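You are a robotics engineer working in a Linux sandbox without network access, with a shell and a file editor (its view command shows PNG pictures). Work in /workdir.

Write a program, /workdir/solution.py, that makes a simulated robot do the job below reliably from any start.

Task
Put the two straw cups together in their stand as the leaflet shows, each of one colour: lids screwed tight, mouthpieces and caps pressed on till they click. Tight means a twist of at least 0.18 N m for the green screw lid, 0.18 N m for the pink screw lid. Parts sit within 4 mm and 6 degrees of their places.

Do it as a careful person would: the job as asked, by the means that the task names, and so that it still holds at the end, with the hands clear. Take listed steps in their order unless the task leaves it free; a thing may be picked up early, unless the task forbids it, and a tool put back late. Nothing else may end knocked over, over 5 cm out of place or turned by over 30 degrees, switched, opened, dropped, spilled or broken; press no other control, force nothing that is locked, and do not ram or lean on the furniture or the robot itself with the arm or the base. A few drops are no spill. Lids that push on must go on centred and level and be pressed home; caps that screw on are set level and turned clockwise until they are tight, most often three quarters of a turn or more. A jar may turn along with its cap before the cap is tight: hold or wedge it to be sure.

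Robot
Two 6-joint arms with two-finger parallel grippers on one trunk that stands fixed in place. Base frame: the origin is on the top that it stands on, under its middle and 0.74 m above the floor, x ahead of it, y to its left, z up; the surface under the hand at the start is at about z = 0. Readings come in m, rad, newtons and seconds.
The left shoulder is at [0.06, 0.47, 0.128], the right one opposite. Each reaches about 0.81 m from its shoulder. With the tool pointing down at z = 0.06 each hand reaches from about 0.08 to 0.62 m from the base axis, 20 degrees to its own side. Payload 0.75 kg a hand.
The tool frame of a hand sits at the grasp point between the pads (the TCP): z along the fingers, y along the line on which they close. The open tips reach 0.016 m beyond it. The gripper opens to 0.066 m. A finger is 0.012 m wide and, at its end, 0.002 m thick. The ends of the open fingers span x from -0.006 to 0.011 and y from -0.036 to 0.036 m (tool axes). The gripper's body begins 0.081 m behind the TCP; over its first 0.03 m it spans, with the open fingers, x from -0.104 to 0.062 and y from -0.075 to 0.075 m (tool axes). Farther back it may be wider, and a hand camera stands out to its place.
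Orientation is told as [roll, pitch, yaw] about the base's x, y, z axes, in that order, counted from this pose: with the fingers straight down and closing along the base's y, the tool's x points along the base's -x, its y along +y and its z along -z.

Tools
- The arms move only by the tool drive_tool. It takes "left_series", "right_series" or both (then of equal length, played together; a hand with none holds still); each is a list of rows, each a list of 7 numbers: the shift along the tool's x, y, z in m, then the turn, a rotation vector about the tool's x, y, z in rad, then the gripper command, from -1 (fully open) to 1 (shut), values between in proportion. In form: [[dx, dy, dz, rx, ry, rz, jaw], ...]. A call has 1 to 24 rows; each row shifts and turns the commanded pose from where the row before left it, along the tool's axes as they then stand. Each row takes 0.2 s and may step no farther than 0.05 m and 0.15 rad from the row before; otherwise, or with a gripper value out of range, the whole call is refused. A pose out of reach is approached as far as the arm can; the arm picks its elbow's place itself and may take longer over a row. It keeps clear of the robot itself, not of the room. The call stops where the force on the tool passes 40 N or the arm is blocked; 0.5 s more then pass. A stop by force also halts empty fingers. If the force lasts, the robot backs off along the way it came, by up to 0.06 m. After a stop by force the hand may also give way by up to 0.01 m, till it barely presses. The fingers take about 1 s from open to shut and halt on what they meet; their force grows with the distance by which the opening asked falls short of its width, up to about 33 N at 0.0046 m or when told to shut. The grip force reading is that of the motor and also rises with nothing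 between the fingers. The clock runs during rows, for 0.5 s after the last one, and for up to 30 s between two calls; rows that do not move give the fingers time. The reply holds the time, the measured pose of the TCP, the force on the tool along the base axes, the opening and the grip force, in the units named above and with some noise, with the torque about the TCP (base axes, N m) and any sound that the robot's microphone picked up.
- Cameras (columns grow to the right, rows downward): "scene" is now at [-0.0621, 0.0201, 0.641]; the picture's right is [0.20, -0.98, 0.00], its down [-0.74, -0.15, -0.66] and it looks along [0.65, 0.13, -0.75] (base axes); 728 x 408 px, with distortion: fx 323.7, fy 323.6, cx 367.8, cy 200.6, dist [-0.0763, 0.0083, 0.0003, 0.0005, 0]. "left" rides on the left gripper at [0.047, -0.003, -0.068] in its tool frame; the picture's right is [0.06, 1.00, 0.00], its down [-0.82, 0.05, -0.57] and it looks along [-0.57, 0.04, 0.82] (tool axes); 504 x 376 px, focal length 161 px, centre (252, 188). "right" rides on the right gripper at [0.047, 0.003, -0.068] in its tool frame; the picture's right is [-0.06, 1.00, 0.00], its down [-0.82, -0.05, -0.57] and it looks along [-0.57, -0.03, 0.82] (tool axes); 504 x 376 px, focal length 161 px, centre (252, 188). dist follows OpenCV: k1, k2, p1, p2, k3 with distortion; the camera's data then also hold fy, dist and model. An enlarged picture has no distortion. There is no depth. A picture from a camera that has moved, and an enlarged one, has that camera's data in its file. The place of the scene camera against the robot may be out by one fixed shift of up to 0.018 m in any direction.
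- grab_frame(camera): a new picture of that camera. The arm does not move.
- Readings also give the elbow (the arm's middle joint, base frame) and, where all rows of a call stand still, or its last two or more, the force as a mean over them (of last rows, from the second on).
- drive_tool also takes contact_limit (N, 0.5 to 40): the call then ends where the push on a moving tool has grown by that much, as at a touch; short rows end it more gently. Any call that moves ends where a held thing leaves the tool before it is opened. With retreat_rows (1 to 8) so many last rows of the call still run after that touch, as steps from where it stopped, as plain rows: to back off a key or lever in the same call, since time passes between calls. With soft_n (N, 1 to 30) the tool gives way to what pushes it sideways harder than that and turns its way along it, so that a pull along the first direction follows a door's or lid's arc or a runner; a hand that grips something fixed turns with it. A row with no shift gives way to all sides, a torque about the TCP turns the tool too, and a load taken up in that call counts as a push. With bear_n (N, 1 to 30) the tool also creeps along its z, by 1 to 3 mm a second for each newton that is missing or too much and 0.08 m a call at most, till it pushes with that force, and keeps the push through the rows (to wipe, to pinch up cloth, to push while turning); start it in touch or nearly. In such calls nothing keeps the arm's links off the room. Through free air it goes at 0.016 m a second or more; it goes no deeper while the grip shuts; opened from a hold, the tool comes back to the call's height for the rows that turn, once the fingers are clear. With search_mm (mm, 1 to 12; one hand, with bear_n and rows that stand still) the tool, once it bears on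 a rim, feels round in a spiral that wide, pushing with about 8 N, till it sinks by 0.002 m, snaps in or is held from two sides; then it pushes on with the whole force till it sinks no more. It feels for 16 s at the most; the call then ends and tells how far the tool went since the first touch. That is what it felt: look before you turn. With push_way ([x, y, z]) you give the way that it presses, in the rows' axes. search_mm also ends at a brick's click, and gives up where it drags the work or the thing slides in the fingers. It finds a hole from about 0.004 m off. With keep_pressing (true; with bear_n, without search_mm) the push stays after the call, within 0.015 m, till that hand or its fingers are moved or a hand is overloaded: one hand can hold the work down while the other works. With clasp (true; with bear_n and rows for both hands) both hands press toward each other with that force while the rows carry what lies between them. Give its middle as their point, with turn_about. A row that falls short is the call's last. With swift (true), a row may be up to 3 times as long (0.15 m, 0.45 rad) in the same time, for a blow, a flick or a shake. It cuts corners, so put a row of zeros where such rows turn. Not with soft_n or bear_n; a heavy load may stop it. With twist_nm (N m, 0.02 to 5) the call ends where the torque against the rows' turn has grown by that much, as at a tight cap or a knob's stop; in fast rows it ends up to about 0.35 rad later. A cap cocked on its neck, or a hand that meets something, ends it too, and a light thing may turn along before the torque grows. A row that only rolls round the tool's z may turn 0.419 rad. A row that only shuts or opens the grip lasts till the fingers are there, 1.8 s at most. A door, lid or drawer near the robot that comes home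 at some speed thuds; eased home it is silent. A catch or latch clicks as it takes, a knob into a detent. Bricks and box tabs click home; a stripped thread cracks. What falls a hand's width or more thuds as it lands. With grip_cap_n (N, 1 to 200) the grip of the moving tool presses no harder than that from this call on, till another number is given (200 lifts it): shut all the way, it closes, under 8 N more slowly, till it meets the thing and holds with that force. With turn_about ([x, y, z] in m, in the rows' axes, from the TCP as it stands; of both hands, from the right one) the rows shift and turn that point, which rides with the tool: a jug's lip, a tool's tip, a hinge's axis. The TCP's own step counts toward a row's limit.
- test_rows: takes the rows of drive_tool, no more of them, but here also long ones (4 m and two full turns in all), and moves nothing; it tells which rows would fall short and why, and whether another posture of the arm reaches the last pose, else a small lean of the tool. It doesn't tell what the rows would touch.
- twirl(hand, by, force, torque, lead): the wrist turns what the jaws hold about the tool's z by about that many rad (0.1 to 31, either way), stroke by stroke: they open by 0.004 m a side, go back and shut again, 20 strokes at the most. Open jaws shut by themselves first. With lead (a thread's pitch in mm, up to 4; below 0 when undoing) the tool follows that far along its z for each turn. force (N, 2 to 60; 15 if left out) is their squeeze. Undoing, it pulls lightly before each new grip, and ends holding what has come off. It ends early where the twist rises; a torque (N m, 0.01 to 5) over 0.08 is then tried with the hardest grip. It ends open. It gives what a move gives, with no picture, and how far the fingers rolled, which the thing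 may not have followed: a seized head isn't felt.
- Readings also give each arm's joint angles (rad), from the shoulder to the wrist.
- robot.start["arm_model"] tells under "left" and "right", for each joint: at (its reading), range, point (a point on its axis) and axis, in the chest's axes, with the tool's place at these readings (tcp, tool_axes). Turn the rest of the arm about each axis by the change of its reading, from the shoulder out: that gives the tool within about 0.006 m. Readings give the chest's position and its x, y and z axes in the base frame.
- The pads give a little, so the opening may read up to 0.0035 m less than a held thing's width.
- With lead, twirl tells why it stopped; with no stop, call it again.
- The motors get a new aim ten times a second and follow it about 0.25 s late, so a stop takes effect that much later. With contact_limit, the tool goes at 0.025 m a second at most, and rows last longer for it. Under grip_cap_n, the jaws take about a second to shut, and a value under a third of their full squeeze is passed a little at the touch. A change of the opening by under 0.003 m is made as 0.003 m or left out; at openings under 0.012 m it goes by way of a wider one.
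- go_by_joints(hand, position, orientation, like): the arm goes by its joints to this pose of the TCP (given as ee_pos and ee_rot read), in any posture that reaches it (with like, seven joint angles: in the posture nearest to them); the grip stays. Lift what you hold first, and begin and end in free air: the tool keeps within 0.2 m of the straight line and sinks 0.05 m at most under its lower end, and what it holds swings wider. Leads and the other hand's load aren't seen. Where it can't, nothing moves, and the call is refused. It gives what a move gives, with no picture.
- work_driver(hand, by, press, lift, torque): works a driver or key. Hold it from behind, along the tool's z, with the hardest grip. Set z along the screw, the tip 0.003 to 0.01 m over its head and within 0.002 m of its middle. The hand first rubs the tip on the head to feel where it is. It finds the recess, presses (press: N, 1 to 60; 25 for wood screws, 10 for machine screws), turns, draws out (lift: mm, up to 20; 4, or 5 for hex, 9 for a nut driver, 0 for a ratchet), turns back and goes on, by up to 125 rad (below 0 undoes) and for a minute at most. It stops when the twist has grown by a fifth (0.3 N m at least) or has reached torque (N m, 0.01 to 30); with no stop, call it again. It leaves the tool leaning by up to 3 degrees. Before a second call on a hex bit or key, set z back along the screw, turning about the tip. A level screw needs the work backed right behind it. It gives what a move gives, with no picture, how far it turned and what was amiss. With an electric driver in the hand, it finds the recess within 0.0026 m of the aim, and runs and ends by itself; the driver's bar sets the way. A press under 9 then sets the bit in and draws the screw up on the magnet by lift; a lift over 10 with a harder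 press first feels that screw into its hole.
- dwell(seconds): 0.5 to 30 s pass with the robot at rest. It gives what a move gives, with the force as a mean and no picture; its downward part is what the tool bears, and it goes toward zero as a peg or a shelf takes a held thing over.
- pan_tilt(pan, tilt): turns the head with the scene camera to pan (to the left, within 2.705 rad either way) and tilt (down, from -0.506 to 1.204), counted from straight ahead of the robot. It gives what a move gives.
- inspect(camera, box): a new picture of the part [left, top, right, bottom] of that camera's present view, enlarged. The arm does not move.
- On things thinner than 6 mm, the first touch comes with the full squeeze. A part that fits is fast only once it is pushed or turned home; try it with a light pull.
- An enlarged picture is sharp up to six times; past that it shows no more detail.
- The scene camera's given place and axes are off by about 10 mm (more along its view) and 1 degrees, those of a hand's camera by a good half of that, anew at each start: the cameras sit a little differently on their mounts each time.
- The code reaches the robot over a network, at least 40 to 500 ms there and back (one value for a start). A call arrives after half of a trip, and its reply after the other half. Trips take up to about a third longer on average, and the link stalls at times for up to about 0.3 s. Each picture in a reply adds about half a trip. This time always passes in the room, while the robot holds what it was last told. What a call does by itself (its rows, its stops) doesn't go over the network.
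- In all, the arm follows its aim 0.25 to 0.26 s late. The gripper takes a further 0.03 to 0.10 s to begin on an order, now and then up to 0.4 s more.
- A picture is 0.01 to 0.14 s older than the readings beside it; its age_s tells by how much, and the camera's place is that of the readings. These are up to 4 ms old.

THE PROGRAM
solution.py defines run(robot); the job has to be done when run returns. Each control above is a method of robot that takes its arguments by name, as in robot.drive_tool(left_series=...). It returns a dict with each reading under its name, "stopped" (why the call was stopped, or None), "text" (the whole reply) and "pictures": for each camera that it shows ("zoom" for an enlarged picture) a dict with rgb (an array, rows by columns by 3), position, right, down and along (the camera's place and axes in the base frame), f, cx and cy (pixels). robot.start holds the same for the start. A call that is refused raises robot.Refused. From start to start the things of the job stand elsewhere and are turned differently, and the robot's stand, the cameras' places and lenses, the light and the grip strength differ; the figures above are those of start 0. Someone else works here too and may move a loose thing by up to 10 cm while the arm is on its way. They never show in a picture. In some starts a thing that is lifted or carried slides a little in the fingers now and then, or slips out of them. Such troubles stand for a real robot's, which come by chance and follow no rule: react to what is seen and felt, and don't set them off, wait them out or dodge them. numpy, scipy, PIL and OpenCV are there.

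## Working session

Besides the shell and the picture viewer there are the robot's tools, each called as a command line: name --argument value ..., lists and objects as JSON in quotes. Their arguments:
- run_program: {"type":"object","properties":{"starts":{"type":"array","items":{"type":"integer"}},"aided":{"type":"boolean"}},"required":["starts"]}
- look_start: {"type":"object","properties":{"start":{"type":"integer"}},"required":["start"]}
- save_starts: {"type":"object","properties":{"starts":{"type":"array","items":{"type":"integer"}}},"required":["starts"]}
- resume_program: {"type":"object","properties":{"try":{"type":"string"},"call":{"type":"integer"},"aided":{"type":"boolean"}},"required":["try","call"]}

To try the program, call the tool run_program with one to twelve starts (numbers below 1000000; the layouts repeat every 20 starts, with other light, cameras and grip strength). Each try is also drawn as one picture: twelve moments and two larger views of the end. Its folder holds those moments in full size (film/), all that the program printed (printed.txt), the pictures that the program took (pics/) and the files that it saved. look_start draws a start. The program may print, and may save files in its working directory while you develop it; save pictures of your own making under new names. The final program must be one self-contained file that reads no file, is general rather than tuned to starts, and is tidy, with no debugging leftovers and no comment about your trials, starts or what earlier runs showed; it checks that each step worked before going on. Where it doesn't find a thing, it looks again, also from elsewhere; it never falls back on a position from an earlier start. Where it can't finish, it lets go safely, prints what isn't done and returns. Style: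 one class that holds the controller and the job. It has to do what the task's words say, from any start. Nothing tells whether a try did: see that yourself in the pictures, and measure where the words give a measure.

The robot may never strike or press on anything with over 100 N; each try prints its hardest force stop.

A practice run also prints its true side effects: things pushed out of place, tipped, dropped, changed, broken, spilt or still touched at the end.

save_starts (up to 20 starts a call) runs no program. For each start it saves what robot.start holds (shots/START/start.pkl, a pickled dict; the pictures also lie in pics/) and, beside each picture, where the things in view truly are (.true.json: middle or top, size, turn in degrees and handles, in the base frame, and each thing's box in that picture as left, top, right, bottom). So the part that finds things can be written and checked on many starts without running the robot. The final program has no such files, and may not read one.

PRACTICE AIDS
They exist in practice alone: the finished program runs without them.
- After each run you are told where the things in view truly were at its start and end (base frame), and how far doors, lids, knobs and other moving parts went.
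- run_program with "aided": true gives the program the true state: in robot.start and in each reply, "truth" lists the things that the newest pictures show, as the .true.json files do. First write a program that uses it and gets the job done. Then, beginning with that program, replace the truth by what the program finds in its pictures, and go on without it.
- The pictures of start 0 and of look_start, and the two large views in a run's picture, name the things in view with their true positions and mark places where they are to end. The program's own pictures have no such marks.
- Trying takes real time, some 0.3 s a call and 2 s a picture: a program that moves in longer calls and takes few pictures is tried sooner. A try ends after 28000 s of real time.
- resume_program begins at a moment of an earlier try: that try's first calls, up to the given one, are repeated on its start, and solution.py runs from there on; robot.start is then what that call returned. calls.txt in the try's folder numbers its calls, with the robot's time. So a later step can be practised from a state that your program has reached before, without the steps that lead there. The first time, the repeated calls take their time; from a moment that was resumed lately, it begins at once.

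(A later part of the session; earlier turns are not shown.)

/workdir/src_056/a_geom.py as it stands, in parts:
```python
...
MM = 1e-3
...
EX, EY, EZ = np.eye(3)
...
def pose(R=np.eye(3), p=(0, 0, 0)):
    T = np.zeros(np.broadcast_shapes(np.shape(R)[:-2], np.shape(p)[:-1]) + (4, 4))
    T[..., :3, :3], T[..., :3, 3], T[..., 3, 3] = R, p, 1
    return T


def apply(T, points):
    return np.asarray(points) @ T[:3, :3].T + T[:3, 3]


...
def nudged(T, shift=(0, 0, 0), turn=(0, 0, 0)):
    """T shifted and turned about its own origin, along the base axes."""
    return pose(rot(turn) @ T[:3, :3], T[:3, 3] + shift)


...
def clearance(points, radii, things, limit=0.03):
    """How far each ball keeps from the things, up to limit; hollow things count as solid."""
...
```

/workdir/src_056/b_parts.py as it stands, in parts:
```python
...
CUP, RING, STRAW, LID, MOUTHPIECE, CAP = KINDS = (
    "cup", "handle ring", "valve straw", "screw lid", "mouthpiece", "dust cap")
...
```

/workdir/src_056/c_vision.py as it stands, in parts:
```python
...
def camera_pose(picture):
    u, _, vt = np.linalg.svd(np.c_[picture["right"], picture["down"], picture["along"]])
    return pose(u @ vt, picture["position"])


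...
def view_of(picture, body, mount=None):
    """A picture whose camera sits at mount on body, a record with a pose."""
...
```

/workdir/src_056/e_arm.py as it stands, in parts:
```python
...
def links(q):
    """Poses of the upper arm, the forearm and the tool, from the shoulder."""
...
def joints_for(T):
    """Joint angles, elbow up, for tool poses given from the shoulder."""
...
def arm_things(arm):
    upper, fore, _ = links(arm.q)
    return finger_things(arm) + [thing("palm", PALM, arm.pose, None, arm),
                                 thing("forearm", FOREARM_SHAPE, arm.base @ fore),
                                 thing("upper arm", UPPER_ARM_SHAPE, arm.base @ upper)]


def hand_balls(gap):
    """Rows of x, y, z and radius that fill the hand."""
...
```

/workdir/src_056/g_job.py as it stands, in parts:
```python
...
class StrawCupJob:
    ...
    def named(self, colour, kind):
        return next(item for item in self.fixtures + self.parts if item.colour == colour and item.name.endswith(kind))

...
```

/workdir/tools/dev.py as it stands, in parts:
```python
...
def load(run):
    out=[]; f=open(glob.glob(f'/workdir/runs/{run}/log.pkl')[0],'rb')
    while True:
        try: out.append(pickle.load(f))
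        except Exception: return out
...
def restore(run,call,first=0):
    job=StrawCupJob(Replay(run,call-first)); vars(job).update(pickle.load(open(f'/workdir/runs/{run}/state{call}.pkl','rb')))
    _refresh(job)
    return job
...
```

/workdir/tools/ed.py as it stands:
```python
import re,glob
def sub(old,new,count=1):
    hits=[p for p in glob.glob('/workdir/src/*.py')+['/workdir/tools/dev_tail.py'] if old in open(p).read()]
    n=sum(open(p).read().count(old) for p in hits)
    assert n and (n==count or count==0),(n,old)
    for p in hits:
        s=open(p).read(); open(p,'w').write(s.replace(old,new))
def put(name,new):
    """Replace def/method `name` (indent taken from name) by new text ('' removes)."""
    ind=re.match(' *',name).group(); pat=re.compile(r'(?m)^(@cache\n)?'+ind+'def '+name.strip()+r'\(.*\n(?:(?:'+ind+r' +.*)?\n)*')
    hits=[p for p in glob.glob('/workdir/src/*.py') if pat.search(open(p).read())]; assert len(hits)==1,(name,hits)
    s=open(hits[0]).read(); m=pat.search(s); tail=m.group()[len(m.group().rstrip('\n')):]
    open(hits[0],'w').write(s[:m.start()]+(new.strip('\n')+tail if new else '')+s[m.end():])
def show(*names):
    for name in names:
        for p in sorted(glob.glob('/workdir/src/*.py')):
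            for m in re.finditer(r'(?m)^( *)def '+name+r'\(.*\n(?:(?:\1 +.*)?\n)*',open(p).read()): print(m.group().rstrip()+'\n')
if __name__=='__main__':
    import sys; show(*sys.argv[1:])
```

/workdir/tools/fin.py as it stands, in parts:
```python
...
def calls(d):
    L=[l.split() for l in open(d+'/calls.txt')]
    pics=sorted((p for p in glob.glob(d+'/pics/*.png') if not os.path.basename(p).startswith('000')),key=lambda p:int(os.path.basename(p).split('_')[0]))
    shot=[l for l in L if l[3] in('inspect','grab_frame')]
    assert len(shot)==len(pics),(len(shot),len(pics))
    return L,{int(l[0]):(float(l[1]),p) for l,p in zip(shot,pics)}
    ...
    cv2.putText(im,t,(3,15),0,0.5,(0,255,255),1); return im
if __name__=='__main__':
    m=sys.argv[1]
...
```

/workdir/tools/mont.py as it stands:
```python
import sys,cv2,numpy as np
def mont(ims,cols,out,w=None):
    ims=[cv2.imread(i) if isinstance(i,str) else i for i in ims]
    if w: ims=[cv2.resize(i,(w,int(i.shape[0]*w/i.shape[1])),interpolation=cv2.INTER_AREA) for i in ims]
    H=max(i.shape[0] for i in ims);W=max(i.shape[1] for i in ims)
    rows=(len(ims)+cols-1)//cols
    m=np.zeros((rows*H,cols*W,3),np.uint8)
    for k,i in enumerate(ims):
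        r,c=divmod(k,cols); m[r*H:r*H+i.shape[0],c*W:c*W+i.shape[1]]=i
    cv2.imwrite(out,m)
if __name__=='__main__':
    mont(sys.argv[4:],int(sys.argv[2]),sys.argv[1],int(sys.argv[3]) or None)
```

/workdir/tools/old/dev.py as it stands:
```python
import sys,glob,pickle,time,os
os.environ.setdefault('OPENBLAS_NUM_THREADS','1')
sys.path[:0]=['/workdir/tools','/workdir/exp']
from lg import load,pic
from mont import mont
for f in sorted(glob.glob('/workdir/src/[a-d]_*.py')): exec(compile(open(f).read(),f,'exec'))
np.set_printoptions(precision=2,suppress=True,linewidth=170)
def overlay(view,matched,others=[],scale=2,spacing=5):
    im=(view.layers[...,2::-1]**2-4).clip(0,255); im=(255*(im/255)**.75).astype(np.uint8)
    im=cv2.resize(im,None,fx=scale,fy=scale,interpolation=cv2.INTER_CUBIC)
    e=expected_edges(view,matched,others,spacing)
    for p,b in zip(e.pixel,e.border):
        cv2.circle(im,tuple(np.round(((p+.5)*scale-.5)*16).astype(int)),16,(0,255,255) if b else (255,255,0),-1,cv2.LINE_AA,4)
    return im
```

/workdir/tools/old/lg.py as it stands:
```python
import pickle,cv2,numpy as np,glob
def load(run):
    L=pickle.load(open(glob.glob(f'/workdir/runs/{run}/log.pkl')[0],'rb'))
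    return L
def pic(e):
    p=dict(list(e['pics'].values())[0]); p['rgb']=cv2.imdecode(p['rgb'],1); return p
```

View /tmp/c.jpg

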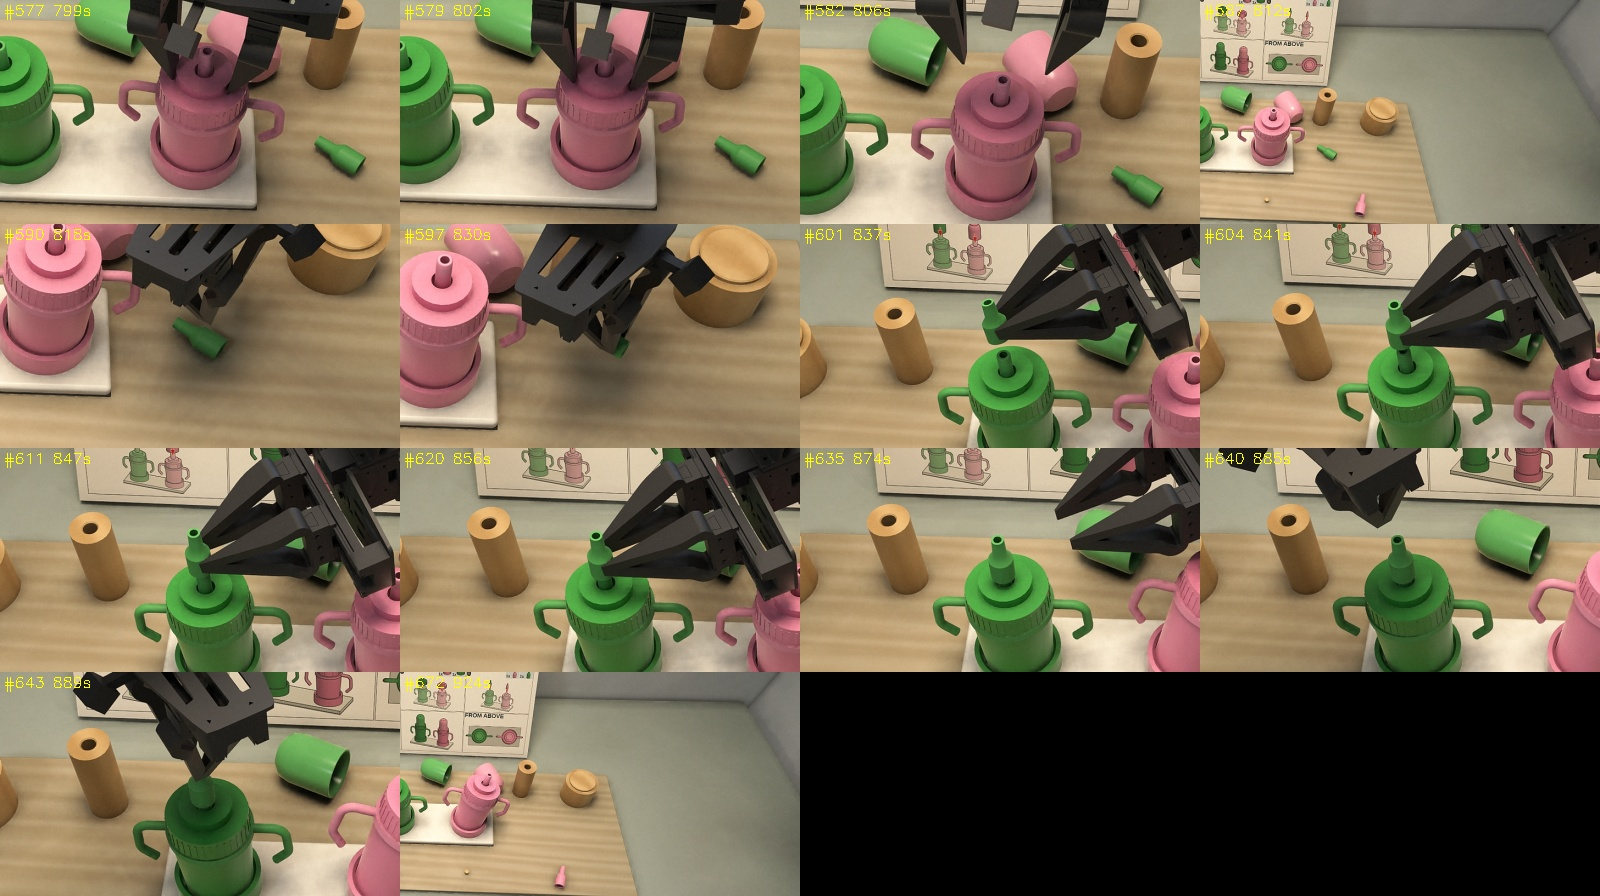

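```bash
cd /workdir; sed -n 898,1025p final_v3.py; sed -n 1269,1347p final_v3.py; sed -n 1574,1638p final_v3.py; sed -n 233,272p final_v3.py
```

```text
def joint_room(q):
    """How far the joints are from their limits, and the wrist from the waist's axis, where the arm jams."""
    outreach = UPPER_ARM * np.sin(q[..., 1] + ELBOW_OFFSET) + FOREARM * np.sin(q[..., 1] + q[..., 2])
    return np.minimum(np.minimum(q - JOINT_LOW, JOINT_HIGH - q).min(-1), 8 * (outreach - 0.07))


def jaw_for(gap):
    return max(1 - 2 * gap / WIDEST, -1.0)


def finger_things(arm):
    return [thing("finger", form, arm.pose @ pose(p=EY * side * arm.gap / 2), None, arm)
            for form, side in zip(FINGERS, (1, -1))]


def arm_things(arm):
    upper, fore, _ = links(arm.q)
    return finger_things(arm) + [thing("palm", PALM, arm.pose, None, arm),
                                 thing("forearm", FOREARM_SHAPE, arm.base @ fore),
                                 thing("upper arm", UPPER_ARM_SHAPE, arm.base @ upper)]


def hand_balls(gap):
    """Rows of x, y, z and radius that fill the hand."""
    balls = []
    for back in (1.3, 4, 7.5, 12, 18, 26, 36, 48, 62):
        radius = 1.1 + 0.21 * back
        low, high = -2 - 0.36 * back + 0.8 * radius, 8.7 + 0.3 * back - 0.8 * radius
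        balls += [(x, side * (gap / MM / 2 + radius), TIP / MM - back, radius)
                  for x in np.linspace(low, high, 3) for side in (1, -1)]
    for spans in PALM_BOXES:
        xs, ys, zs = (np.linspace(a + 8, b - 8, 2 + (b - a - 16) // 28) for a, b in spans)
        balls += [(x, y, z, 13) for x in xs for y in ys for z in zs]
    return np.array(balls) * MM


def room_around(arm, q, gap, things, load=None, slack=0):
    """The least clearance of the hand, the arm and the load's points in each posture."""
    upper, fore, tool = (arm.base @ T for T in links(q))
    balls = hand_balls(gap)
    balls[:, 3] += slack * np.maximum(-balls[:, 2], 0)
    if load is not None:
        balls = np.vstack([balls, np.c_[load, np.zeros(len(load))]])
    bone, elbow = np.linspace(0.03, FOREARM, 10)[:, None] * EZ, np.array([(-0.05, 0, 0.29), (0, 0, 0.31)])
    points = np.concatenate([apply_each(tool, balls[:, :3]), apply_each(fore, bone), apply_each(upper, elbow)], 1)
    room = clearance(points, np.r_[balls[:, 3], np.full(12, 0.042)], things).min(1, initial=1)
    lens = apply_each(inverse(fore) @ tool, balls[(balls[:, 0] < -0.09) & (balls[:, 3] > 0), :3])
    lens[..., 2] = np.maximum(lens[..., 2] - FOREARM, 0)
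    return np.minimum(room, norm(lens).min(1) - 0.045)


MODEL_SPREAD = np.r_[np.array([10, 10, 5]) * MM, np.array([0.5, 0.5, 0.01]) * DEG, [5 * MM] * 3, [0.6 * DEG] * 3,
                     np.array([0.8, 0.5, 0.5, 2.5, 2.5, 2.5]) * DEG]


def use_model(arm, model):
    """Sets where the shoulder and the camera truly sit and how the joints' readings err."""
    arm.model, arm.offsets = model, model[12:]
    arm.base = arm.stand = nudged(pose(p=arm.shoulder), model[:3], model[3:6])
    arm.mount = nudged(arm.told_mount, model[6:9], model[9:12])


def calibrate(arm, sightings):
    """Fits the arm's model to (joint readings, true camera pose, weights) sightings."""
    def misses(model):
        use_model(arm, model)
        cameras = arm.base @ links(readings + arm.offsets)[2] @ arm.mount
        return np.array([weights @ difference(seen, T) for (_, seen, weights), T in zip(sightings, cameras)])

    readings, model, trust = np.array([q for q, _, _ in sightings]), arm.model, 1
    for _ in range(4):
        miss = misses(model)
        rates = np.array([((miss - misses(model + step)) * trust).ravel() / 1e-3
                          for step in np.diag(MODEL_SPREAD) * 1e-3])
        model = model + MODEL_SPREAD * np.linalg.solve(rates @ rates.T + np.eye(len(model)),
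                                                       rates @ (miss * trust).ravel() - model / MODEL_SPREAD)
        trust = 1 / np.hypot(1, norm(misses(model)) / 4)[:, None]
    return norm(misses(model))


# ---------------------------------------------------------------------------- planning

def through(*postures):
    """Close joint waypoints from one posture to the next."""
    return np.vstack([np.linspace(a, b, 2 + int(norm((b - a) * (1, 1, 0.8, 0.4, 0.4, 0.25)) / 0.025))
                      for a, b in zip(postures, postures[1:])])


def swing_of_load(arm, postures):
    """The points that the held part would sweep if it swung down between the pads in these postures."""
    points, middle = (apply(arm.hold, p) - PAD for p in (arm.load.shape.skin[::3], arm.load.shape.centre))
    downs = -links(postures)[2][:, 2, :3]
    angles = np.r_[0, np.arctan2(np.cross(middle, downs)[:, 1], downs[:, ::2] @ middle[::2])].clip(-1, 1)
    return np.vstack(apply_each(pose(about(EY, np.linspace(angles.min(), angles.max(), 5)), PAD), points))


def free_path(arm, goal, things, random):
    """A short way to the goal's joint angles that keeps well clear of the things, or None."""
    gap, ends = max(arm.gap, WIDEST * (1 - arm.jaw) / 2), np.array([arm.q, goal])

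    def keeping(wanted, slope, load):
        """A test whether a path has the wanted room, which it may gain at this slope from either end."""
        def test(path):
            tips = links(path)[2][:, :3, 3]
            allowed = np.minimum((at_ends - 2 * MM + slope * norm(tips[:, None] - tips[[0, -1]])).min(1), wanted)
            return all(np.all(room_around(arm, path[::k], gap, things, load) >= allowed[::k]) for k in (5, 1))

        at_ends = room_around(arm, ends, gap, things, load)
        return test

    def raised(q, height):
        T = links(q)[2]
        options = joints_for(pose(T[:3, :3], T[:3, 3] * np.linspace(1, (0.6, 0.6, 1), 9) + EZ * height))
        return options[np.argmax(np.minimum(joint_room(options), 0))]

    heights = 0, 0.03, 0.065, 0.1, 0.17
    routes = [(), *product([raised(arm.q, z) for z in heights], [raised(goal, z) for z in heights])]
    middle = (arm.q + goal) / 2 * (1, 0, 0, 1, 1, 1) + (0, -0.3, 1.6, 0, 0, 0)
    for via in middle + random.normal(size=(24, 6)) * (0.4, 0.3, 0.3, 0.5, 0.3, 0.5):
        routes.append((raised(arm.q, random.uniform(0, 0.12)), via, raised(goal, random.uniform(0, 0.12))))
    paths = sorted((through(arm.q, *route, goal) for route in routes
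                    if all(joint_room(q) > -0.05 for q in route)), key=len)
    held = apply(arm.hold, arm.load.shape.skin) if arm.load else None
    demands = [[keeping(wanted, slope, held)] for wanted, slope in ((0.028, 0.15), (0.01, 0.15), (0.01, 0.05))]
    if arm.load:
        demands.insert(0, demands[0] + [keeping(0.01, 0.4, swing_of_load(arm, ends))])
    return next((path for tests in demands for path in paths if all(test(path) for test in tests)), None)

    def drive(self, arm, path, speed=1.0):
        """Drives along joint waypoints, taking up each joint's dead band where it turns round."""
        path = np.vstack([arm.q, path])
        tools = links(path)[2]
        strides = np.array([difference(a, b) for a, b in zip(tools[1:], tools)])
        marks = np.cumsum(np.r_[0, 1e-9 + np.max([norm(strides[:, :3]) / 0.036, norm(strides[:, 3:]) / 0.118,
                                                  np.abs(np.diff(path, axis=0)).max(1) / 0.2], 0)])
        count = int(marks[-1] / speed + 2.5)
        pace = np.minimum(np.minimum(np.arange(count), np.arange(count)[::-1]) * 0.5 + 0.4, 1)
        aims = np.array([np.interp(np.cumsum(np.r_[0, pace]) / pace.sum() * marks[-1], marks, q) for q in path.T]).T
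        orders, lead = [], np.clip(joints_for(arm.order) - arm.reading, -DEAD_BAND, DEAD_BAND)
        for before, aim in zip(np.vstack([aims[0], aims]), aims):
            lead = np.clip(lead + 5 * (aim - before), -DEAD_BAND, DEAD_BAND)
            orders.append(aim + lead - arm.offsets)
        self.play(arm, links(np.array(orders))[2])
        drift = difference(links(aims[-1] - arm.offsets)[2], links(arm.reading)[2])
        arm.order = nudged(arm.order, *(-0.3 * drift).reshape(2, 3))

    def slide(self, arm, target, speed=0.5):
        """Goes straight to a tool pose."""
        change = difference(target, arm.pose)
        shares = np.linspace(0, 1, 2 + int(norm(change[:3]) / 0.006 + norm(change[3:]) / 0.05))[1:]
        path = joints_for(inverse(arm.base) @ [nudged(arm.pose, *(change * s).reshape(2, 3)) for s in shares])
        if joint_room(path).min() < min(-0.09, joint_room(arm.q) - 0.01):
            raise RuntimeError(f"the {arm.side} arm can't reach that far")
        self.drive(arm, path, speed)

    def creep(self, arm, step):
        """A small shift without any turn, which the arm follows best."""
        self.play(arm, [nudged(arm.order, step)])

    def strain(self, arm):
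        """How far the ordered pose lies below the tool: the soft joints press in proportion."""
        return links(arm.reading)[2][2, 3] - arm.order[2, 3]

    def settle(self, arm, target):
        """Creeps till the readings put the pads at their target, but not on into what they touch."""
        for _ in range(7):
            error = apply(target, PAD) - apply(arm.pose, PAD)
            if arm.push > 9:
                error[2] = max(error[2], 0.5 * MM)
            if norm(error * (1, 1, 0.6)) < 0.9 * MM or self.strain(arm) > 11 * MM:
                break
            self.creep(arm, np.clip(error * (0.9, 0.9, 0.7), -3 * MM, 3 * MM))

    def set_gap(self, arm, gap, **options):
        arm.jaw = jaw_for(gap)
        self.play(arm, [arm.order] * 2, **options)

    def let_go(self, arm, gap):
        if arm.load:
            arm.load.squash, arm.load.carrier, arm.load = 0, None, None
        self.set_gap(arm, gap)

    def back_off(self, arm):
        """Draws the fingers back and a little up, leaning the hand as far as the arm's reach demands."""
        axis = unit(np.cross(arm.pose[:3, 3] - arm.shoulder, EZ))
        targets = [nudged(arm.pose, EZ * 0.015 * np.sin(tilt_of(arm.pose)), axis * lean * DEG) @ pose(p=-EZ * BACK_OFF)
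                   for lean in (0, 5, 10, 15, -8)]
        rooms = joint_room(joints_for(inverse(arm.base) @ targets))
        self.slide(arm, targets[np.argmax(np.minimum(rooms, min(joint_room(arm.q), 0) - 0.03))], 0.4)

    def go_to(self, arm, target):
        self.travel(arm, joints_for(inverse(arm.stand) @ target))

    def travel(self, arm, goal):
        """Goes to the joint angles through free air."""
        arm.base = arm.stand
        self.read(self.reply)
        path = free_path(arm, goal, self.obstacles(arm), self.random)
        if path is None:
            raise RuntimeError(f"no free way for the {arm.side} arm")
        self.drive(arm, path)

    def park(self, arm):
        goal = joints_for(pose(DOWN, (0.22, 0, 0.16)))
        if np.abs(goal - arm.q).max() > 0.1:
            self.travel(arm, goal)

    def ways(self, part, T, grips, arms, rise=0.05, **options):
        """Costs and tool poses, by arm and grip, for handling the part at pose T."""
        _, distinct, index = np.unique([id(grip) for grip in grips], return_index=True, return_inverse=True)
        costs, tools = zip(*(approaches(arm, part.kind, T, [grips[k] for k in distinct], self.obstacles(arm, part),
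                                        rise, **options) for arm in arms))
        return np.array(costs)[:, index], np.array(tools)[:, index]

    def ways_to_seat(self, part, holds, arms, slack=0.0):
        return self.ways(part, self.seat_of(part), holds, arms, JOINTS[part.kind].rise, eye=self.head.pose[:3, 3],
                         slack=slack)

    def stopovers(self, part):
        """Poses in which the part can be left on a free spot, to be taken anew."""
        x, y = np.mgrid[0.1:0.33:0.015, -0.3:0.31:0.02].reshape(2, -1)
        inside = np.min((0.135, 0.36) - np.abs(apply(inverse(self.board.pose), np.c_[x, y, 0 * x])[:, :2]), 1)
        spots, radius = np.c_[x, y, 9 * MM * (inside > 0)], part.shape.radius
        space = clearance(spots + EZ * 0.01, 0, without(self.frame + self.fixtures[1:] + self.located(), part), 0.1)
        worth = np.where((np.abs(inside) > 0.7 * radius) & (space > radius), space - 0.1 * np.abs(y), -np.inf)
        for _ in range(3):
            if np.isfinite(worth.max()):
                spot = spots[worth.argmax()]
                worth[norm(spots - spot) < 0.12] = -np.inf
                yield from (nudged(T, spot) for T in resting_poses(part, STOPOVER_TILTS[part.kind])[::4])

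    def plan(self, part, aside=False, margin=MARGIN):
        """The arm, the grip and the tool pose for taking the part, and a stopover if it needs one."""
        grips = grips_for(part.kind)
        own, holds = np.array([grip.cost for grip in grips]), [grip.held for grip in grips]
        taking, tools = self.ways(part, part.pose, grips, self.arms, self.lift_for(part), margin=margin)
        taking += [1.5 * part.misses.count(grip.width) for grip in grips]
        taking += sum(3 * (norm((tools - tool) @ (0, 0, -0.1, 1)) < 0.03) for tool in part.dead_ends)
        taking += own + self.random.uniform(0, 0.3 * max(part.tries - 2, 0), taking.shape)
        seating, _ = self.ways_to_seat(part, holds, self.arms, 0.1)
        best, stopover = taking + (np.inf if aside else seating), None
        for T in self.stopovers(part):
            if best.min() <= taking.min() + (5 if stopover is None else 7):
                break
            there, _ = self.ways(part, T, holds, self.arms)
            total = taking + there + min((own + there + seating).min(), 30 + 10 * tilt_of(T)) + 3
            if total.min() < best.min():
                best, stopover = total, T
        if np.isinf(best.min()):
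            return None
        a, g = np.unravel_index(best.argmin(), best.shape)
        return Record(part=part, arm=self.arms[a], grip=grips[g], tool=tools[a, g], stopover=stopover, failures=0)

    def choose_errand(self, part):
        """A way to take the part or, where another one is in the way, that one."""
        nearby = [item for item in without(self.loose_parts(), part) if item.pose is not None
                  and norm(middle_of(item) - middle_of(part)) < item.shape.radius + part.shape.radius + 0.02]
        for margin in (MARGIN, 0, -MARGIN):
            for item in [part] + sorted(nearby, key=lambda item: norm(middle_of(item) - middle_of(part))):
                if errand := self.plan(item, item is not part, margin):
                    return errand
        part.pose = None
        raise RuntimeError(f"no hand can get at the {part.name}")

    def fetch(self, part):
        """Picks up the part, or what is in its way; returns the arm that holds it."""
        for _ in range(3):
            errand = self.choose_errand(part)
            if self.aim(errand):
                return self.pick(errand)
            self.park(errand.arm)
        raise RuntimeError(f"the {part.name} keeps moving")
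def joint(mate, mouth, height, home, entry, rise, squeeze, give):
    """How a part goes on its mate, in mm.

    mouth is the height on the mate at which they meet, height that at which the part comes to rest
    and home that at which it is fast. entry and rise tell how far above its rest the part begins to
    fit closely and is wholly clear. squeeze is the grip's force in newtons, give the part's softness.
    """
    return Record(mate=mate, mouth=mouth * MM, height=height * MM, travel=(height - home) * MM, entry=entry * MM,
                  rise=rise * MM, squeeze=squeeze, give=give)


JOINTS = {
    CUP: joint("socket", 20, 0, 0, 20, 45, 17, 0.005),
    RING: joint(CUP, 92, 72, 72, 20, 75, 22, 1e-9),
    STRAW: joint(CUP, 92, 12.4, 12.4, 3, 98, 12, 0.03),
    LID: joint(CUP, 92, 85.3, 79.2, 26, 48, 20, 0.002),
    MOUTHPIECE: joint(STRAW, 114, 100, 95, 14, 34, 11, 0.03),
    CAP: joint(LID, 26.8, 20.6, 19.2, 6.2, 64, 17, 0.01),
}
PITCH, THREAD = 4 * MM, 3 * np.pi
TIGHT = 0.235  # N m: the 0.18 that are asked for, and a margin for the wrist's friction
TWIST_NOISE = 0.135  # N m by which a single reading has to pass that
# Where the fingertips bear on a part to fasten it, in mm: the height on the part and their gap.
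BEARINGS = {LID: (18.8, 50), MOUTHPIECE: (23.5, 10.5), CAP: (55, 12)}

BOARD = shape(box((-135, 135), (-359.5, 359.5), (0, 9)))
BED = shape(box((-135, 135), (-359.5, 359.5), (-100, 9)), box((-45.4, 45.4), (-114, 114), (-100, 19)))
PLATE = shape(box((-45.4, 45.4), (-114, 114), (11.3, 19)))
SOCKET = shape(lathe([(28.2, 0), (34, 0), (34, 20), (30.2, 20), (28.2, 18)]))
RING_POST = shape(lathe([(0, 9), (31, 9), (31, 55), (24.5, 55), (24.5, 58), (0, 58)]))
STRAW_POST = shape(lathe([(5.5, 9), (16.9, 9), (16.9, 87), (5.5, 87)]))
PIN = shape(rod((0, 0, 9), (0, 0, 16.3), 3.9))
LEAFLET = shape(box((0, 2), (-210, 210), (0, 297)))
PRINT = shape(box((0, 2), (-210, 210), (45, 297)))
TABLE = shape(box((-2000, 2000), (-2000, 2000), (-500, 0)))
WALLS = shape(box((387, 900), (-2000, 2000), (0, 2000)), box((-2000, 2000), (-1300, -735), (140, 2000)),
              box((-2000, 2000), (-1300, -772), (0, 140)))
MAST = shape(rod((0, 0, 0), (0, 0, 15), 54), box((-38, 38), (-38, 38), (0, 55)), rod((0, 0, 0), (-90, 0, 450), 24))
```

```bash
cd /workdir; sed -n 1088,1122p final_v3.py; grep -n "PALM_BOXES =" -B6 -A8 final_v3.py; sed -n 117,200p final_v3.py; sed -n 1158,1175p final_v3.py; grep -n "^MARGIN\|^BACK_OFF" final_v3.py
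```

```text
def approaches(arm, kind, T, grips, things, rise, eye=None, slack=0, margin=MARGIN):
    """For each grip, the cost and the best tool pose for taking a part from pose T or leaving it there.

    The part is also raised by rise, the hand keeps out of the sight of eye if it can, and there is
    room for it to swing about the pads by the angle slack.
    """
    count = 2 if kind == RING else 72 if len(grips) == 1 else 36
    level = swing(EZ, T[:3, 2]) @ about(EZ, np.arctan2(T[1, 2], T[0, 2]))
    spun = pose((T[:3, :3] if kind == RING else level) @ about(EZ, np.arange(count) * 2 * np.pi / count), T[:3, 3])
    tools = spun @ np.array([grip.tool for grip in grips])[:, None]
    q = joints_for(inverse(arm.stand) @ np.stack([tools, tools @ pose(p=-EZ * BACK_OFF), pose(p=EZ * rise) @ tools]))
    room, (gaps, skews) = joint_room(q).min(0) - slack, np.array([(grip.gap, grip.skew) for grip in grips]).T
    possible = (room > 0) & (np.abs(q - q[0]).max((0, -1)) < 0.8) & (tools[..., 2, 2] < 0.3 - slack)
    possible &= (skews == 0)[:, None] | (np.abs(spun[:, 2, 0]) > 0.85)
    space = np.zeros(room.shape)
    for gap in np.unique(gaps):
        chosen = possible & (gaps == gap)[:, None]
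        space[chosen] = 1
        for stage in q:
            space[chosen] = np.minimum(space[chosen], room_around(arm, stage[chosen], gap, things, slack=slack))
            chosen &= space > margin
    cost = (0.4 * np.arccos(np.clip(-tools[..., 2, 2], -1, 1)) ** 2 + 1.5 * np.clip(1 - room / 0.3, 0, 1) ** 2
            + 2 * np.clip(1 - space / 0.008, 0, 1) ** 2 + 0.02 * norm(q[0, ..., 3::2]) ** 2)
    if eye is not None:
        palm = (tools @ (-0.02, 0, -0.11, 1))[..., :3] - T[:3, 3]
        cost += np.clip(1.2 - norm(np.cross(palm, unit(eye - T[:3, 3]))) / 0.08, 0, 0.7)
    cost[~possible | (space <= margin)] = np.inf
    return cost.min(1), tools[np.arange(len(grips)), cost.argmin(1)]


# ---------------------------------------------------------------------------- the job

TRIES = 12


852-WIDEST, TIP, PAD = 0.066, 0.0163, np.array([0.0033, 0, 0.01])
853-
854-FINGER = np.array([(-2.5, -0.5, 17), (9.5, -0.5, 17), (-2.5, 3, 17), (9.5, 3, 17), (-14, -0.5, -55),
855-                   (-28, 28, -55), (25, -0.5, -43), (25, 27, -40), (34, -0.5, -55), (34, 28, -55)])
856-FINGERS = [shape(block(FINGER[:8] * (1, side, 1)), block(FINGER[4:] * (1, side, 1)),
857-                 box((-24, 30), (0, 30 * side), (-75, -55))) for side in (1, -1)]
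858:PALM_BOXES = [((-20, 20), (-75, 75), (-100, -68)), ((-40, 22), (-35, 35), (-160, -82)),
859-              ((22, 62), (-10, 10), (-95, -68)), ((-112, -40), (-24, 24), (-145, -95))]
860-PALM = shape(*(box(*spans) for spans in PALM_BOXES), box((-22, 22), (-32, 32), (-220, -160)))
861-FOREARM_SHAPE = shape(rod((0, 0, -30), (0, 0, 200), 30), rod((0, 0, 200), (0, 0, 320), 40))
862-UPPER_ARM_SHAPE = shape(box((-75, 25), (-45, 45), (0, 330)))
863-ARM_FOOT = shape(rod((0, 0, 0), (0, 0, 14), 110), rod((0, 0, 0), (0, 0, 85), 78), rod((0, 0, 0), (0, 0, 165), 62),
864-                 box((-240, 0), (-55, 55), (0, 80)))
865-# The robot keeps its hands and wrists out of these spaces round each foot and round its mast.
866-FOOT_GUARD = shape(rod((0, 0, 0), (0, 0, 90), 116), rod((0, 0, 0), (0, 0, 170), 97))
def shape(*solids):
    """Joins solids to the tables that the renderer and the collision test work on."""
    lathes = [s for s in solids if hasattr(s, "profile")]
    blocks = [s for s in solids if hasattr(s, "planes")]
    cones, circles, pieces = [], [], [b.corners for b in blocks]
    bounds = [(pose(p=(p.min(0) + p.max(0)) / 2), np.ptp(p, axis=0) / 2) for p in pieces]
    skin = list(pieces)
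    spokes = about(EZ, np.arange(20) * np.pi / 10)[:, :, 0]
    for solid in lathes:
        place = np.r_[solid.frame[:3, 3], solid.frame[:3, 2]]
        start, end = solid.profile, np.roll(solid.profile, -1, axis=0)
        normals = unit((end - start)[:, ::-1] * (1, -1))
        see_through = start[:, 0].min() > 0.7 * start[:, 0].max()
        if see_through:
            cuts = apply(solid.frame, spokes[:, None] * start[:, :1] + EZ * start[:, 1:])
            pieces += list(np.concatenate([cuts, np.roll(cuts, 1, axis=0)], 1))
        for a, b, before, normal in zip(start, end, np.roll(normals, 1, axis=0), normals):
            if a[0] > 0 or b[0] > 0:
                cones.append(np.r_[place, a, b + (0, 1e-5 * (a[1] == b[1])), normal])
            if a[0] > 0:
                circles.append(np.r_[place, solid.frame[:3, 0], a, before, normal])
            if normal[0] > 0:
                hoops = [apply(solid.frame, spokes * r + EZ * z)
                         for r, z in np.linspace(a, b, 2 + int(norm(b - a) / 0.015))]
                pieces += [] if see_through else [np.vstack([hoops[0], hoops[-1]])]
                skin.append(np.vstack(hoops)[::1 if a[0] > 0.015 else 5])
                bounds.append((solid.frame @ pose(p=EZ * (a[1] + b[1]) / 2),
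                               (max(a[0], b[0]), np.inf, (b[1] - a[1]) / 2)))
    points = np.vstack(pieces)
    centre = (points.min(0) + points.max(0)) / 2
    return Record(blocks=blocks, cones=np.reshape(cones, (-1, 12)), circles=np.reshape(circles, (-1, 15)),
                  points=points, splits=np.cumsum([len(p) for p in pieces])[:-1], skin=np.vstack(skin),
                  frames=np.array([T for T, _ in bounds]), halves=np.array([h for _, h in bounds]),
                  centre=centre, radius=norm(points - centre).max() * 1.02, core=solids[0])


def thing(name, form, T, colour=None, carrier=None):
    return Record(name=name, shape=form, pose=T, colour=colour, carrier=carrier, squash=0)


def without(things, *left_out):
    return [item for item in things if not any(item is other for other in left_out)]


def squashed(item):
    """The thing's pose, narrowed as far as it gives between the fingers."""
    if not item.squash:
        return item.pose
    hand = item.carrier.pose
    return hand @ np.diag([1, 1 - item.squash, 1, 1]) @ inverse(hand) @ item.pose


def middle_of(item):
    return apply(item.pose, item.shape.centre)


def clearance(points, radii, things, limit=0.03):
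    """How far each ball keeps from the things, up to limit; hollow things count as solid."""
    frames = np.concatenate([item.pose @ item.shape.frames for item in things])
    halves = np.concatenate([item.shape.halves for item in things])
    flat = np.ascontiguousarray(points.reshape(-1, 3).T, np.float32)
    radii = np.broadcast_to(radii, points.shape[:-1]).ravel()
    result = np.full(len(radii), limit)
    if not len(radii):
        return result.reshape(points.shape[:-1])
    low, high = flat - radii.astype(np.float32), flat + radii.astype(np.float32)
    lowest, highest = low.min(1), high.max(1)
    for T, half in zip(frames, halves):
        is_round = np.isinf(half[1])
        extent = np.abs(T[:3, :3]) @ (half[[0, 0, 2]] if is_round else half) + limit
        start, end = np.float32(T[:3, 3] - extent), np.float32(T[:3, 3] + extent)
        if np.any(start > highest) or np.any(end < lowest):
            continue
        near = np.flatnonzero(np.all((high > start[:, None]) & (low < end[:, None]), 0))
        local = np.abs((flat[:, near].T - T[:3, 3]) @ T[:3, :3])
        if is_round:
            local[:, 0] = np.hypot(local[:, 0], local[:, 1])
        local -= half
        distance = norm(np.maximum(local, 0)) + np.minimum(local.max(1), 0)
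        result[near] = np.minimum(result[near], distance - radii[near])
    return result.reshape(points.shape[:-1])


# ---------------------------------------------------------------------------- the kit, in mm
    def located(self):
        return [part for part in self.parts if part.pose is not None]

    def other(self, arm):
        return without(self.arms, arm)[0]

    def obstacles(self, arm, *left_out):
        """What the arm keeps clear of; the fingertips may come closer to the table and the board."""
        floors = [placed(item, nudged(item.pose, -2 * MM * EZ)) for item in [self.table] + self.fixtures[:1]]
        return without(floors + self.room + self.frame + self.fixtures[1:] + self.located()
                       + arm_things(self.other(arm)), arm.load, *left_out)

    def named(self, colour, kind):
        return next(item for item in self.fixtures + self.parts if item.colour == colour and item.name.endswith(kind))

    def mate_of(self, part):
        return self.named(part.colour, JOINTS[part.kind].mate)

1063:BACK_OFF, MARGIN = 0.05, 2.5 * MM
```

```bash
cd /workdir/tools; cat > t60.py <<'E'
from dev import *
from fin import calls
job=restore('058_start608',587); arm=job.arms[1]
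L,P=calls('/workdir/runs/057_start608')
def put(n):
    j=json.load(open(P[n][1][:-4]+'.json')); C=camera_pose(j); T=C@inverse(arm.told_mount)
    arm.reading=joints_for(nudged(T,-arm.shoulder)); arm.q=arm.reading+arm.offsets; arm.base=arm.stand; arm.pose=arm.base@links(arm.q)[2]
    return j
def pic(n):
    j=json.load(open(P[n][1][:-4]+'.json')); j['rgb']=cv2.imread(P[n][1])[...,::-1]; return j
pink=[p for p in job.parts if p.colour=='pink' and p.done]
if __name__=='__main__':
  ims=[]
  for n in (602,605,612,621,636):
    put(n); arm.gap=.011 if n<630 else .03
    b=hand_balls(arm.gap); r=clearance(apply(arm.pose,b[:,:3]),b[:,3],pink,0.1); k=r.argmin()
    print(n,'tcp',arm.pose[:3,3]/MM,'z',arm.pose[:3,2],'room %.1f'%(r[k]/MM),b[k]/MM,'straw tip in hand',apply(inverse(arm.pose),apply(job.named('pink',STRAW).pose,EZ*.114))/MM)
    if n in (605,621):
        v=view_of(pic(n-1),job.head); hand=arm_things(arm)[:3]
        for h in hand: h.colour='black'
        ims.append(overlay(v,hand+pink,[],scale=1))
  cv2.imwrite('/tmp/c.jpg',np.hstack(ims))
E
python3 t60.py
```

```text
602 tcp [300.64  98.41 182.43] z [-0.43  0.88 -0.2 ] room 29.0 [ 54.   2. -87.  13.] straw tip in hand [  58.01   59.21 -101.94]
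605 tcp [300.64  96.49 173.33] z [-0.44  0.89 -0.12] room 16.5 [ 12.  67. -92.  13.] straw tip in hand [  39.87   58.63 -105.67]
612 tcp [301.46  97.39 163.42] z [-0.44  0.89 -0.12] room 8.5 [ 12.  67. -92.  13.] straw tip in hand [  30.32   59.52 -107.27]
621 tcp [300.76  96.7  156.05] z [-0.44  0.89 -0.12] room 3.9 [ 12.  67. -92.  13.] straw tip in hand [  22.88   58.22 -108.03]
636 tcp [325.02  54.26 160.54] z [-0.44  0.89 -0.11] room 3.4 [ 12.  67. -76.  13.] straw tip in hand [ 21.64  61.05 -59.21]
```

View /tmp/c.jpg

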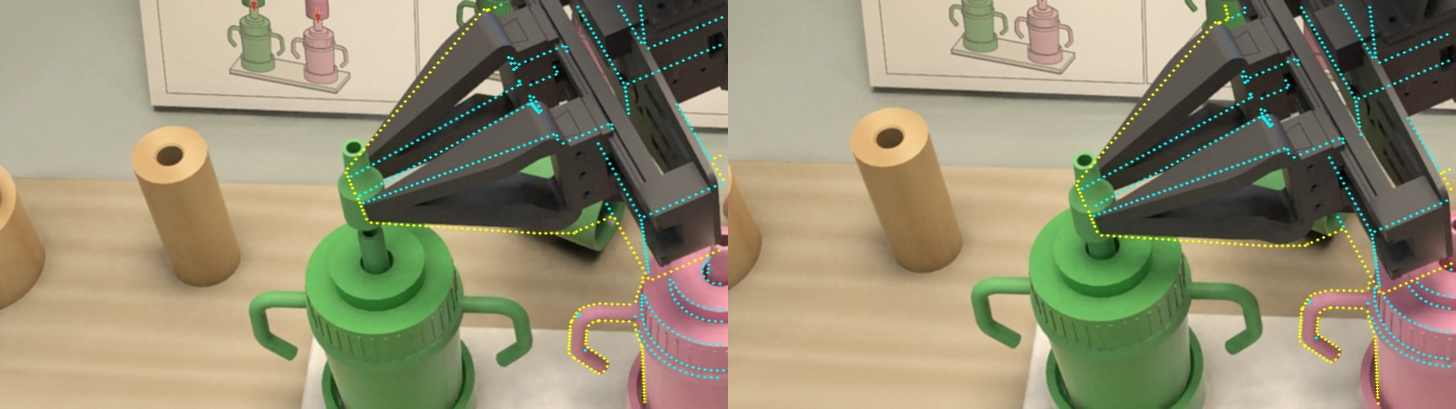

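```bash
cd /workdir; cat tools/t32.py; cd tools; python3 ed.py survey; sed -n 684,707p ../final_v3.py; sed -n 1459,1495p ../final_v3.py; du -sh ../runs; df -h /workdir | tail -1; ls -d ../runs/*/log.pkl | wc -l
```

```text
"""match of the seated parts in every logged survey"""
from dev import *
import dev,re
dev.note=lambda *a:None
for d in sorted(sum((glob.glob('/workdir/runs/'+g) for g in sys.argv[1:]),[])):
    run=os.path.basename(d); lines=open(d+'/notes.txt').read().split('\n'); last=None; out=[]
    R=Replay(run)
    for l in lines:
        if 'checkpoint' in l: last=int(l.split()[0][1:])
        if '  stand ' in l:
            c=int(l.split()[0][1:]); R.i=c-4
            j=StrawCupJob(R); vars(j).update(pickle.load(open(f'{d}/state{last}.pkl','rb')))
            k=c
            while 'left_ee_pos' not in R.L[k][2]: k-=1
            for a in j.arms: a.base=a.stand
            j.read(R.L[k][2]); view=j.overview()
            stacked=[j.stand]+[j.named(x,'socket') for x in COLOURS]+[p for p in j.parts if p.seated]
            body=Record(pose=j.stand.pose); copies=[Record(**{**vars(i),'carrier':body}) for i in stacked]
            fit([(view,copies,j.scenery(view,*stacked))],[(body,stiffness((5,5,1e-3),(1e-3,1e-3,2)))],(22,14,8,4,3))
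            for col in COLOURS:
                ms=[x.match for x in copies[3:] if x.colour==col]
                if ms:
                    sh=sum(m.count for m in ms)/max(sum(m.outer+m.inner for m in ms),1)
                    mask=covered(view,[x for x in copies[3:] if x.colour==col and x.kind!=RING])>.5; ev=evidence(view,col,j.robot_in(view))
                    out.append((round(sh,2),c,col,round(float(-(ev*mask).clip(None,0).sum()/mask.sum()),3)))
                    if sh<.56: cv2.imwrite(f'/tmp/sv_{run[-3:]}_{c}.jpg',overlay(view,copies,j.scenery(view,*stacked),1))
    print(run,[(float(a),b,c[0],d) for a,b,c,d in sorted(out)[:3]],max(o[3] for o in out),flush=True)
    def survey(self):
        """Looks at the whole top: whether the stand and the cups have moved, and where the loose parts are."""
        for arm in self.arms:
            self.park(arm)
        view = self.overview()
        stacked = [self.stand] + [self.named(colour, "socket") for colour in COLOURS] + [
            part for part in self.parts if part.seated]
        body = Record(pose=self.stand.pose)
        copies = [Record(**{**vars(item), "carrier": body}) for item in stacked]
        fit([(view, copies, self.scenery(view, *stacked))], [(body, stiffness((5, 5, 1e-3), (1e-3, 1e-3, 2)))],
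            (22, 14, 8, 4, 3))
        note("  stand", difference(body.pose, self.stand.pose) / np.repeat([MM, DEG], 3))
        if norm(difference(body.pose, self.stand.pose) * (1, 1, 0, 0, 0, 0.07)) > 1.5 * MM:
            for item, copy in zip(stacked, copies):
                item.pose = copy.pose
        for colour in COLOURS:
            self.check_standing(view, self.named(colour, CUP))
        self.take_stock(view, self.loose_parts())

def window(image, corner, size):
    """A part of an image, with zeros where it lies outside."""
    return cv2.warpAffine(image, np.c_[np.eye(2), -np.asarray(corner)], tuple(map(int, size)),
                          flags=cv2.INTER_NEAREST)


def covered(view, things):
    size = view.size // 2
    total = np.zeros(size[::-1], np.float32)
    for item in things:
        mask, corner = silhouette(view, item.shape, item.pose)
        total = np.maximum(total, window(mask, -corner, size))
    return total


def evidence(view, colour, known):
    """For each pixel: 1 if it has the colour, -1 if not, 0 where a thing could be hidden."""
    tints = cv2.resize(view.layers[..., 3:], tuple(view.size // 2), interpolation=cv2.INTER_AREA)
    own, other = tints[..., COLOURS.index(colour)], tints[..., 1 - COLOURS.index(colour)]
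    grow = np.ones((3, 3), np.uint8)
    alike = cv2.dilate(covered(view, [item for item in known if item.colour == colour]), grow)
    screens = covered(view, [item for item in known if item.colour is None or "post" in item.name])
    return (own - (1 - own) * (1 - cv2.dilate(np.maximum(other, screens), grow))) * (1 - alike)

    def robot_in(self, view):
        return self.frame + [item for arm in self.arms
                             for item in (finger_things(arm) if view.body is arm else arm_things(arm))]

    def scenery(self, view, *left_out):
        return without(self.fixtures + self.located() + self.robot_in(view), *left_out)

    def still_there(self, view, part):
        """Whether the picture agrees with the part's place as far as it shows it; forgets a wrong place."""
        if part.pose is None:
            return False
        guess = placed(part, part.pose)
        known = near_in(view, guess, self.scenery(view, part))
        fit([(view, [guess], known)], [(guess, lying(guess, 0.2))], (6, 3), 5)
        judge(view, guess, evidence(view, part.colour, known))
        if guess.sure:
            part.pose = guess.pose
        elif guess.missed > max(0.15, 0.5 * guess.seen):
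            part.pose = None
            return False
        return guess.sure or guess.seen + guess.missed < 0.3 or guess.missed < 0.06 and borne_out(guess, 0.95, 0.6)

    def find(self, view, parts):
        """Placed copies of those parts of one colour that the picture shows, but for known illusions."""
        supports = [self.table, thing("bed", BED, self.board.pose)] + [part for part in self.parts if part.done]
        supports += without(self.fixtures, *(self.mate_of(part) for part in parts if part.upset))
        found = locate(view, parts, self.scenery(view, *parts), supports, self.leaflet) if parts else []
        return [g for g in found if g.sure or all(norm(middle_of(g) - spot) > 0.02 for spot in g.ghosts)]

    def take_stock(self, view, parts):
        """Finds loose parts in a picture, the plainest first."""
        for colour in COLOURS:
            sought = {part.name: part for part in parts if part.colour == colour and not self.still_there(view, part)}
            while found := self.find(view, list(sought.values())):
                for guess in [g for g in found if g.sure] or [max(found, key=lambda g: g.worth / g.area)]:
                    sought.pop(guess.name).pose = guess.pose

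27G	../runs
/dev/vda        252G   28G   54G  35% /
156
```

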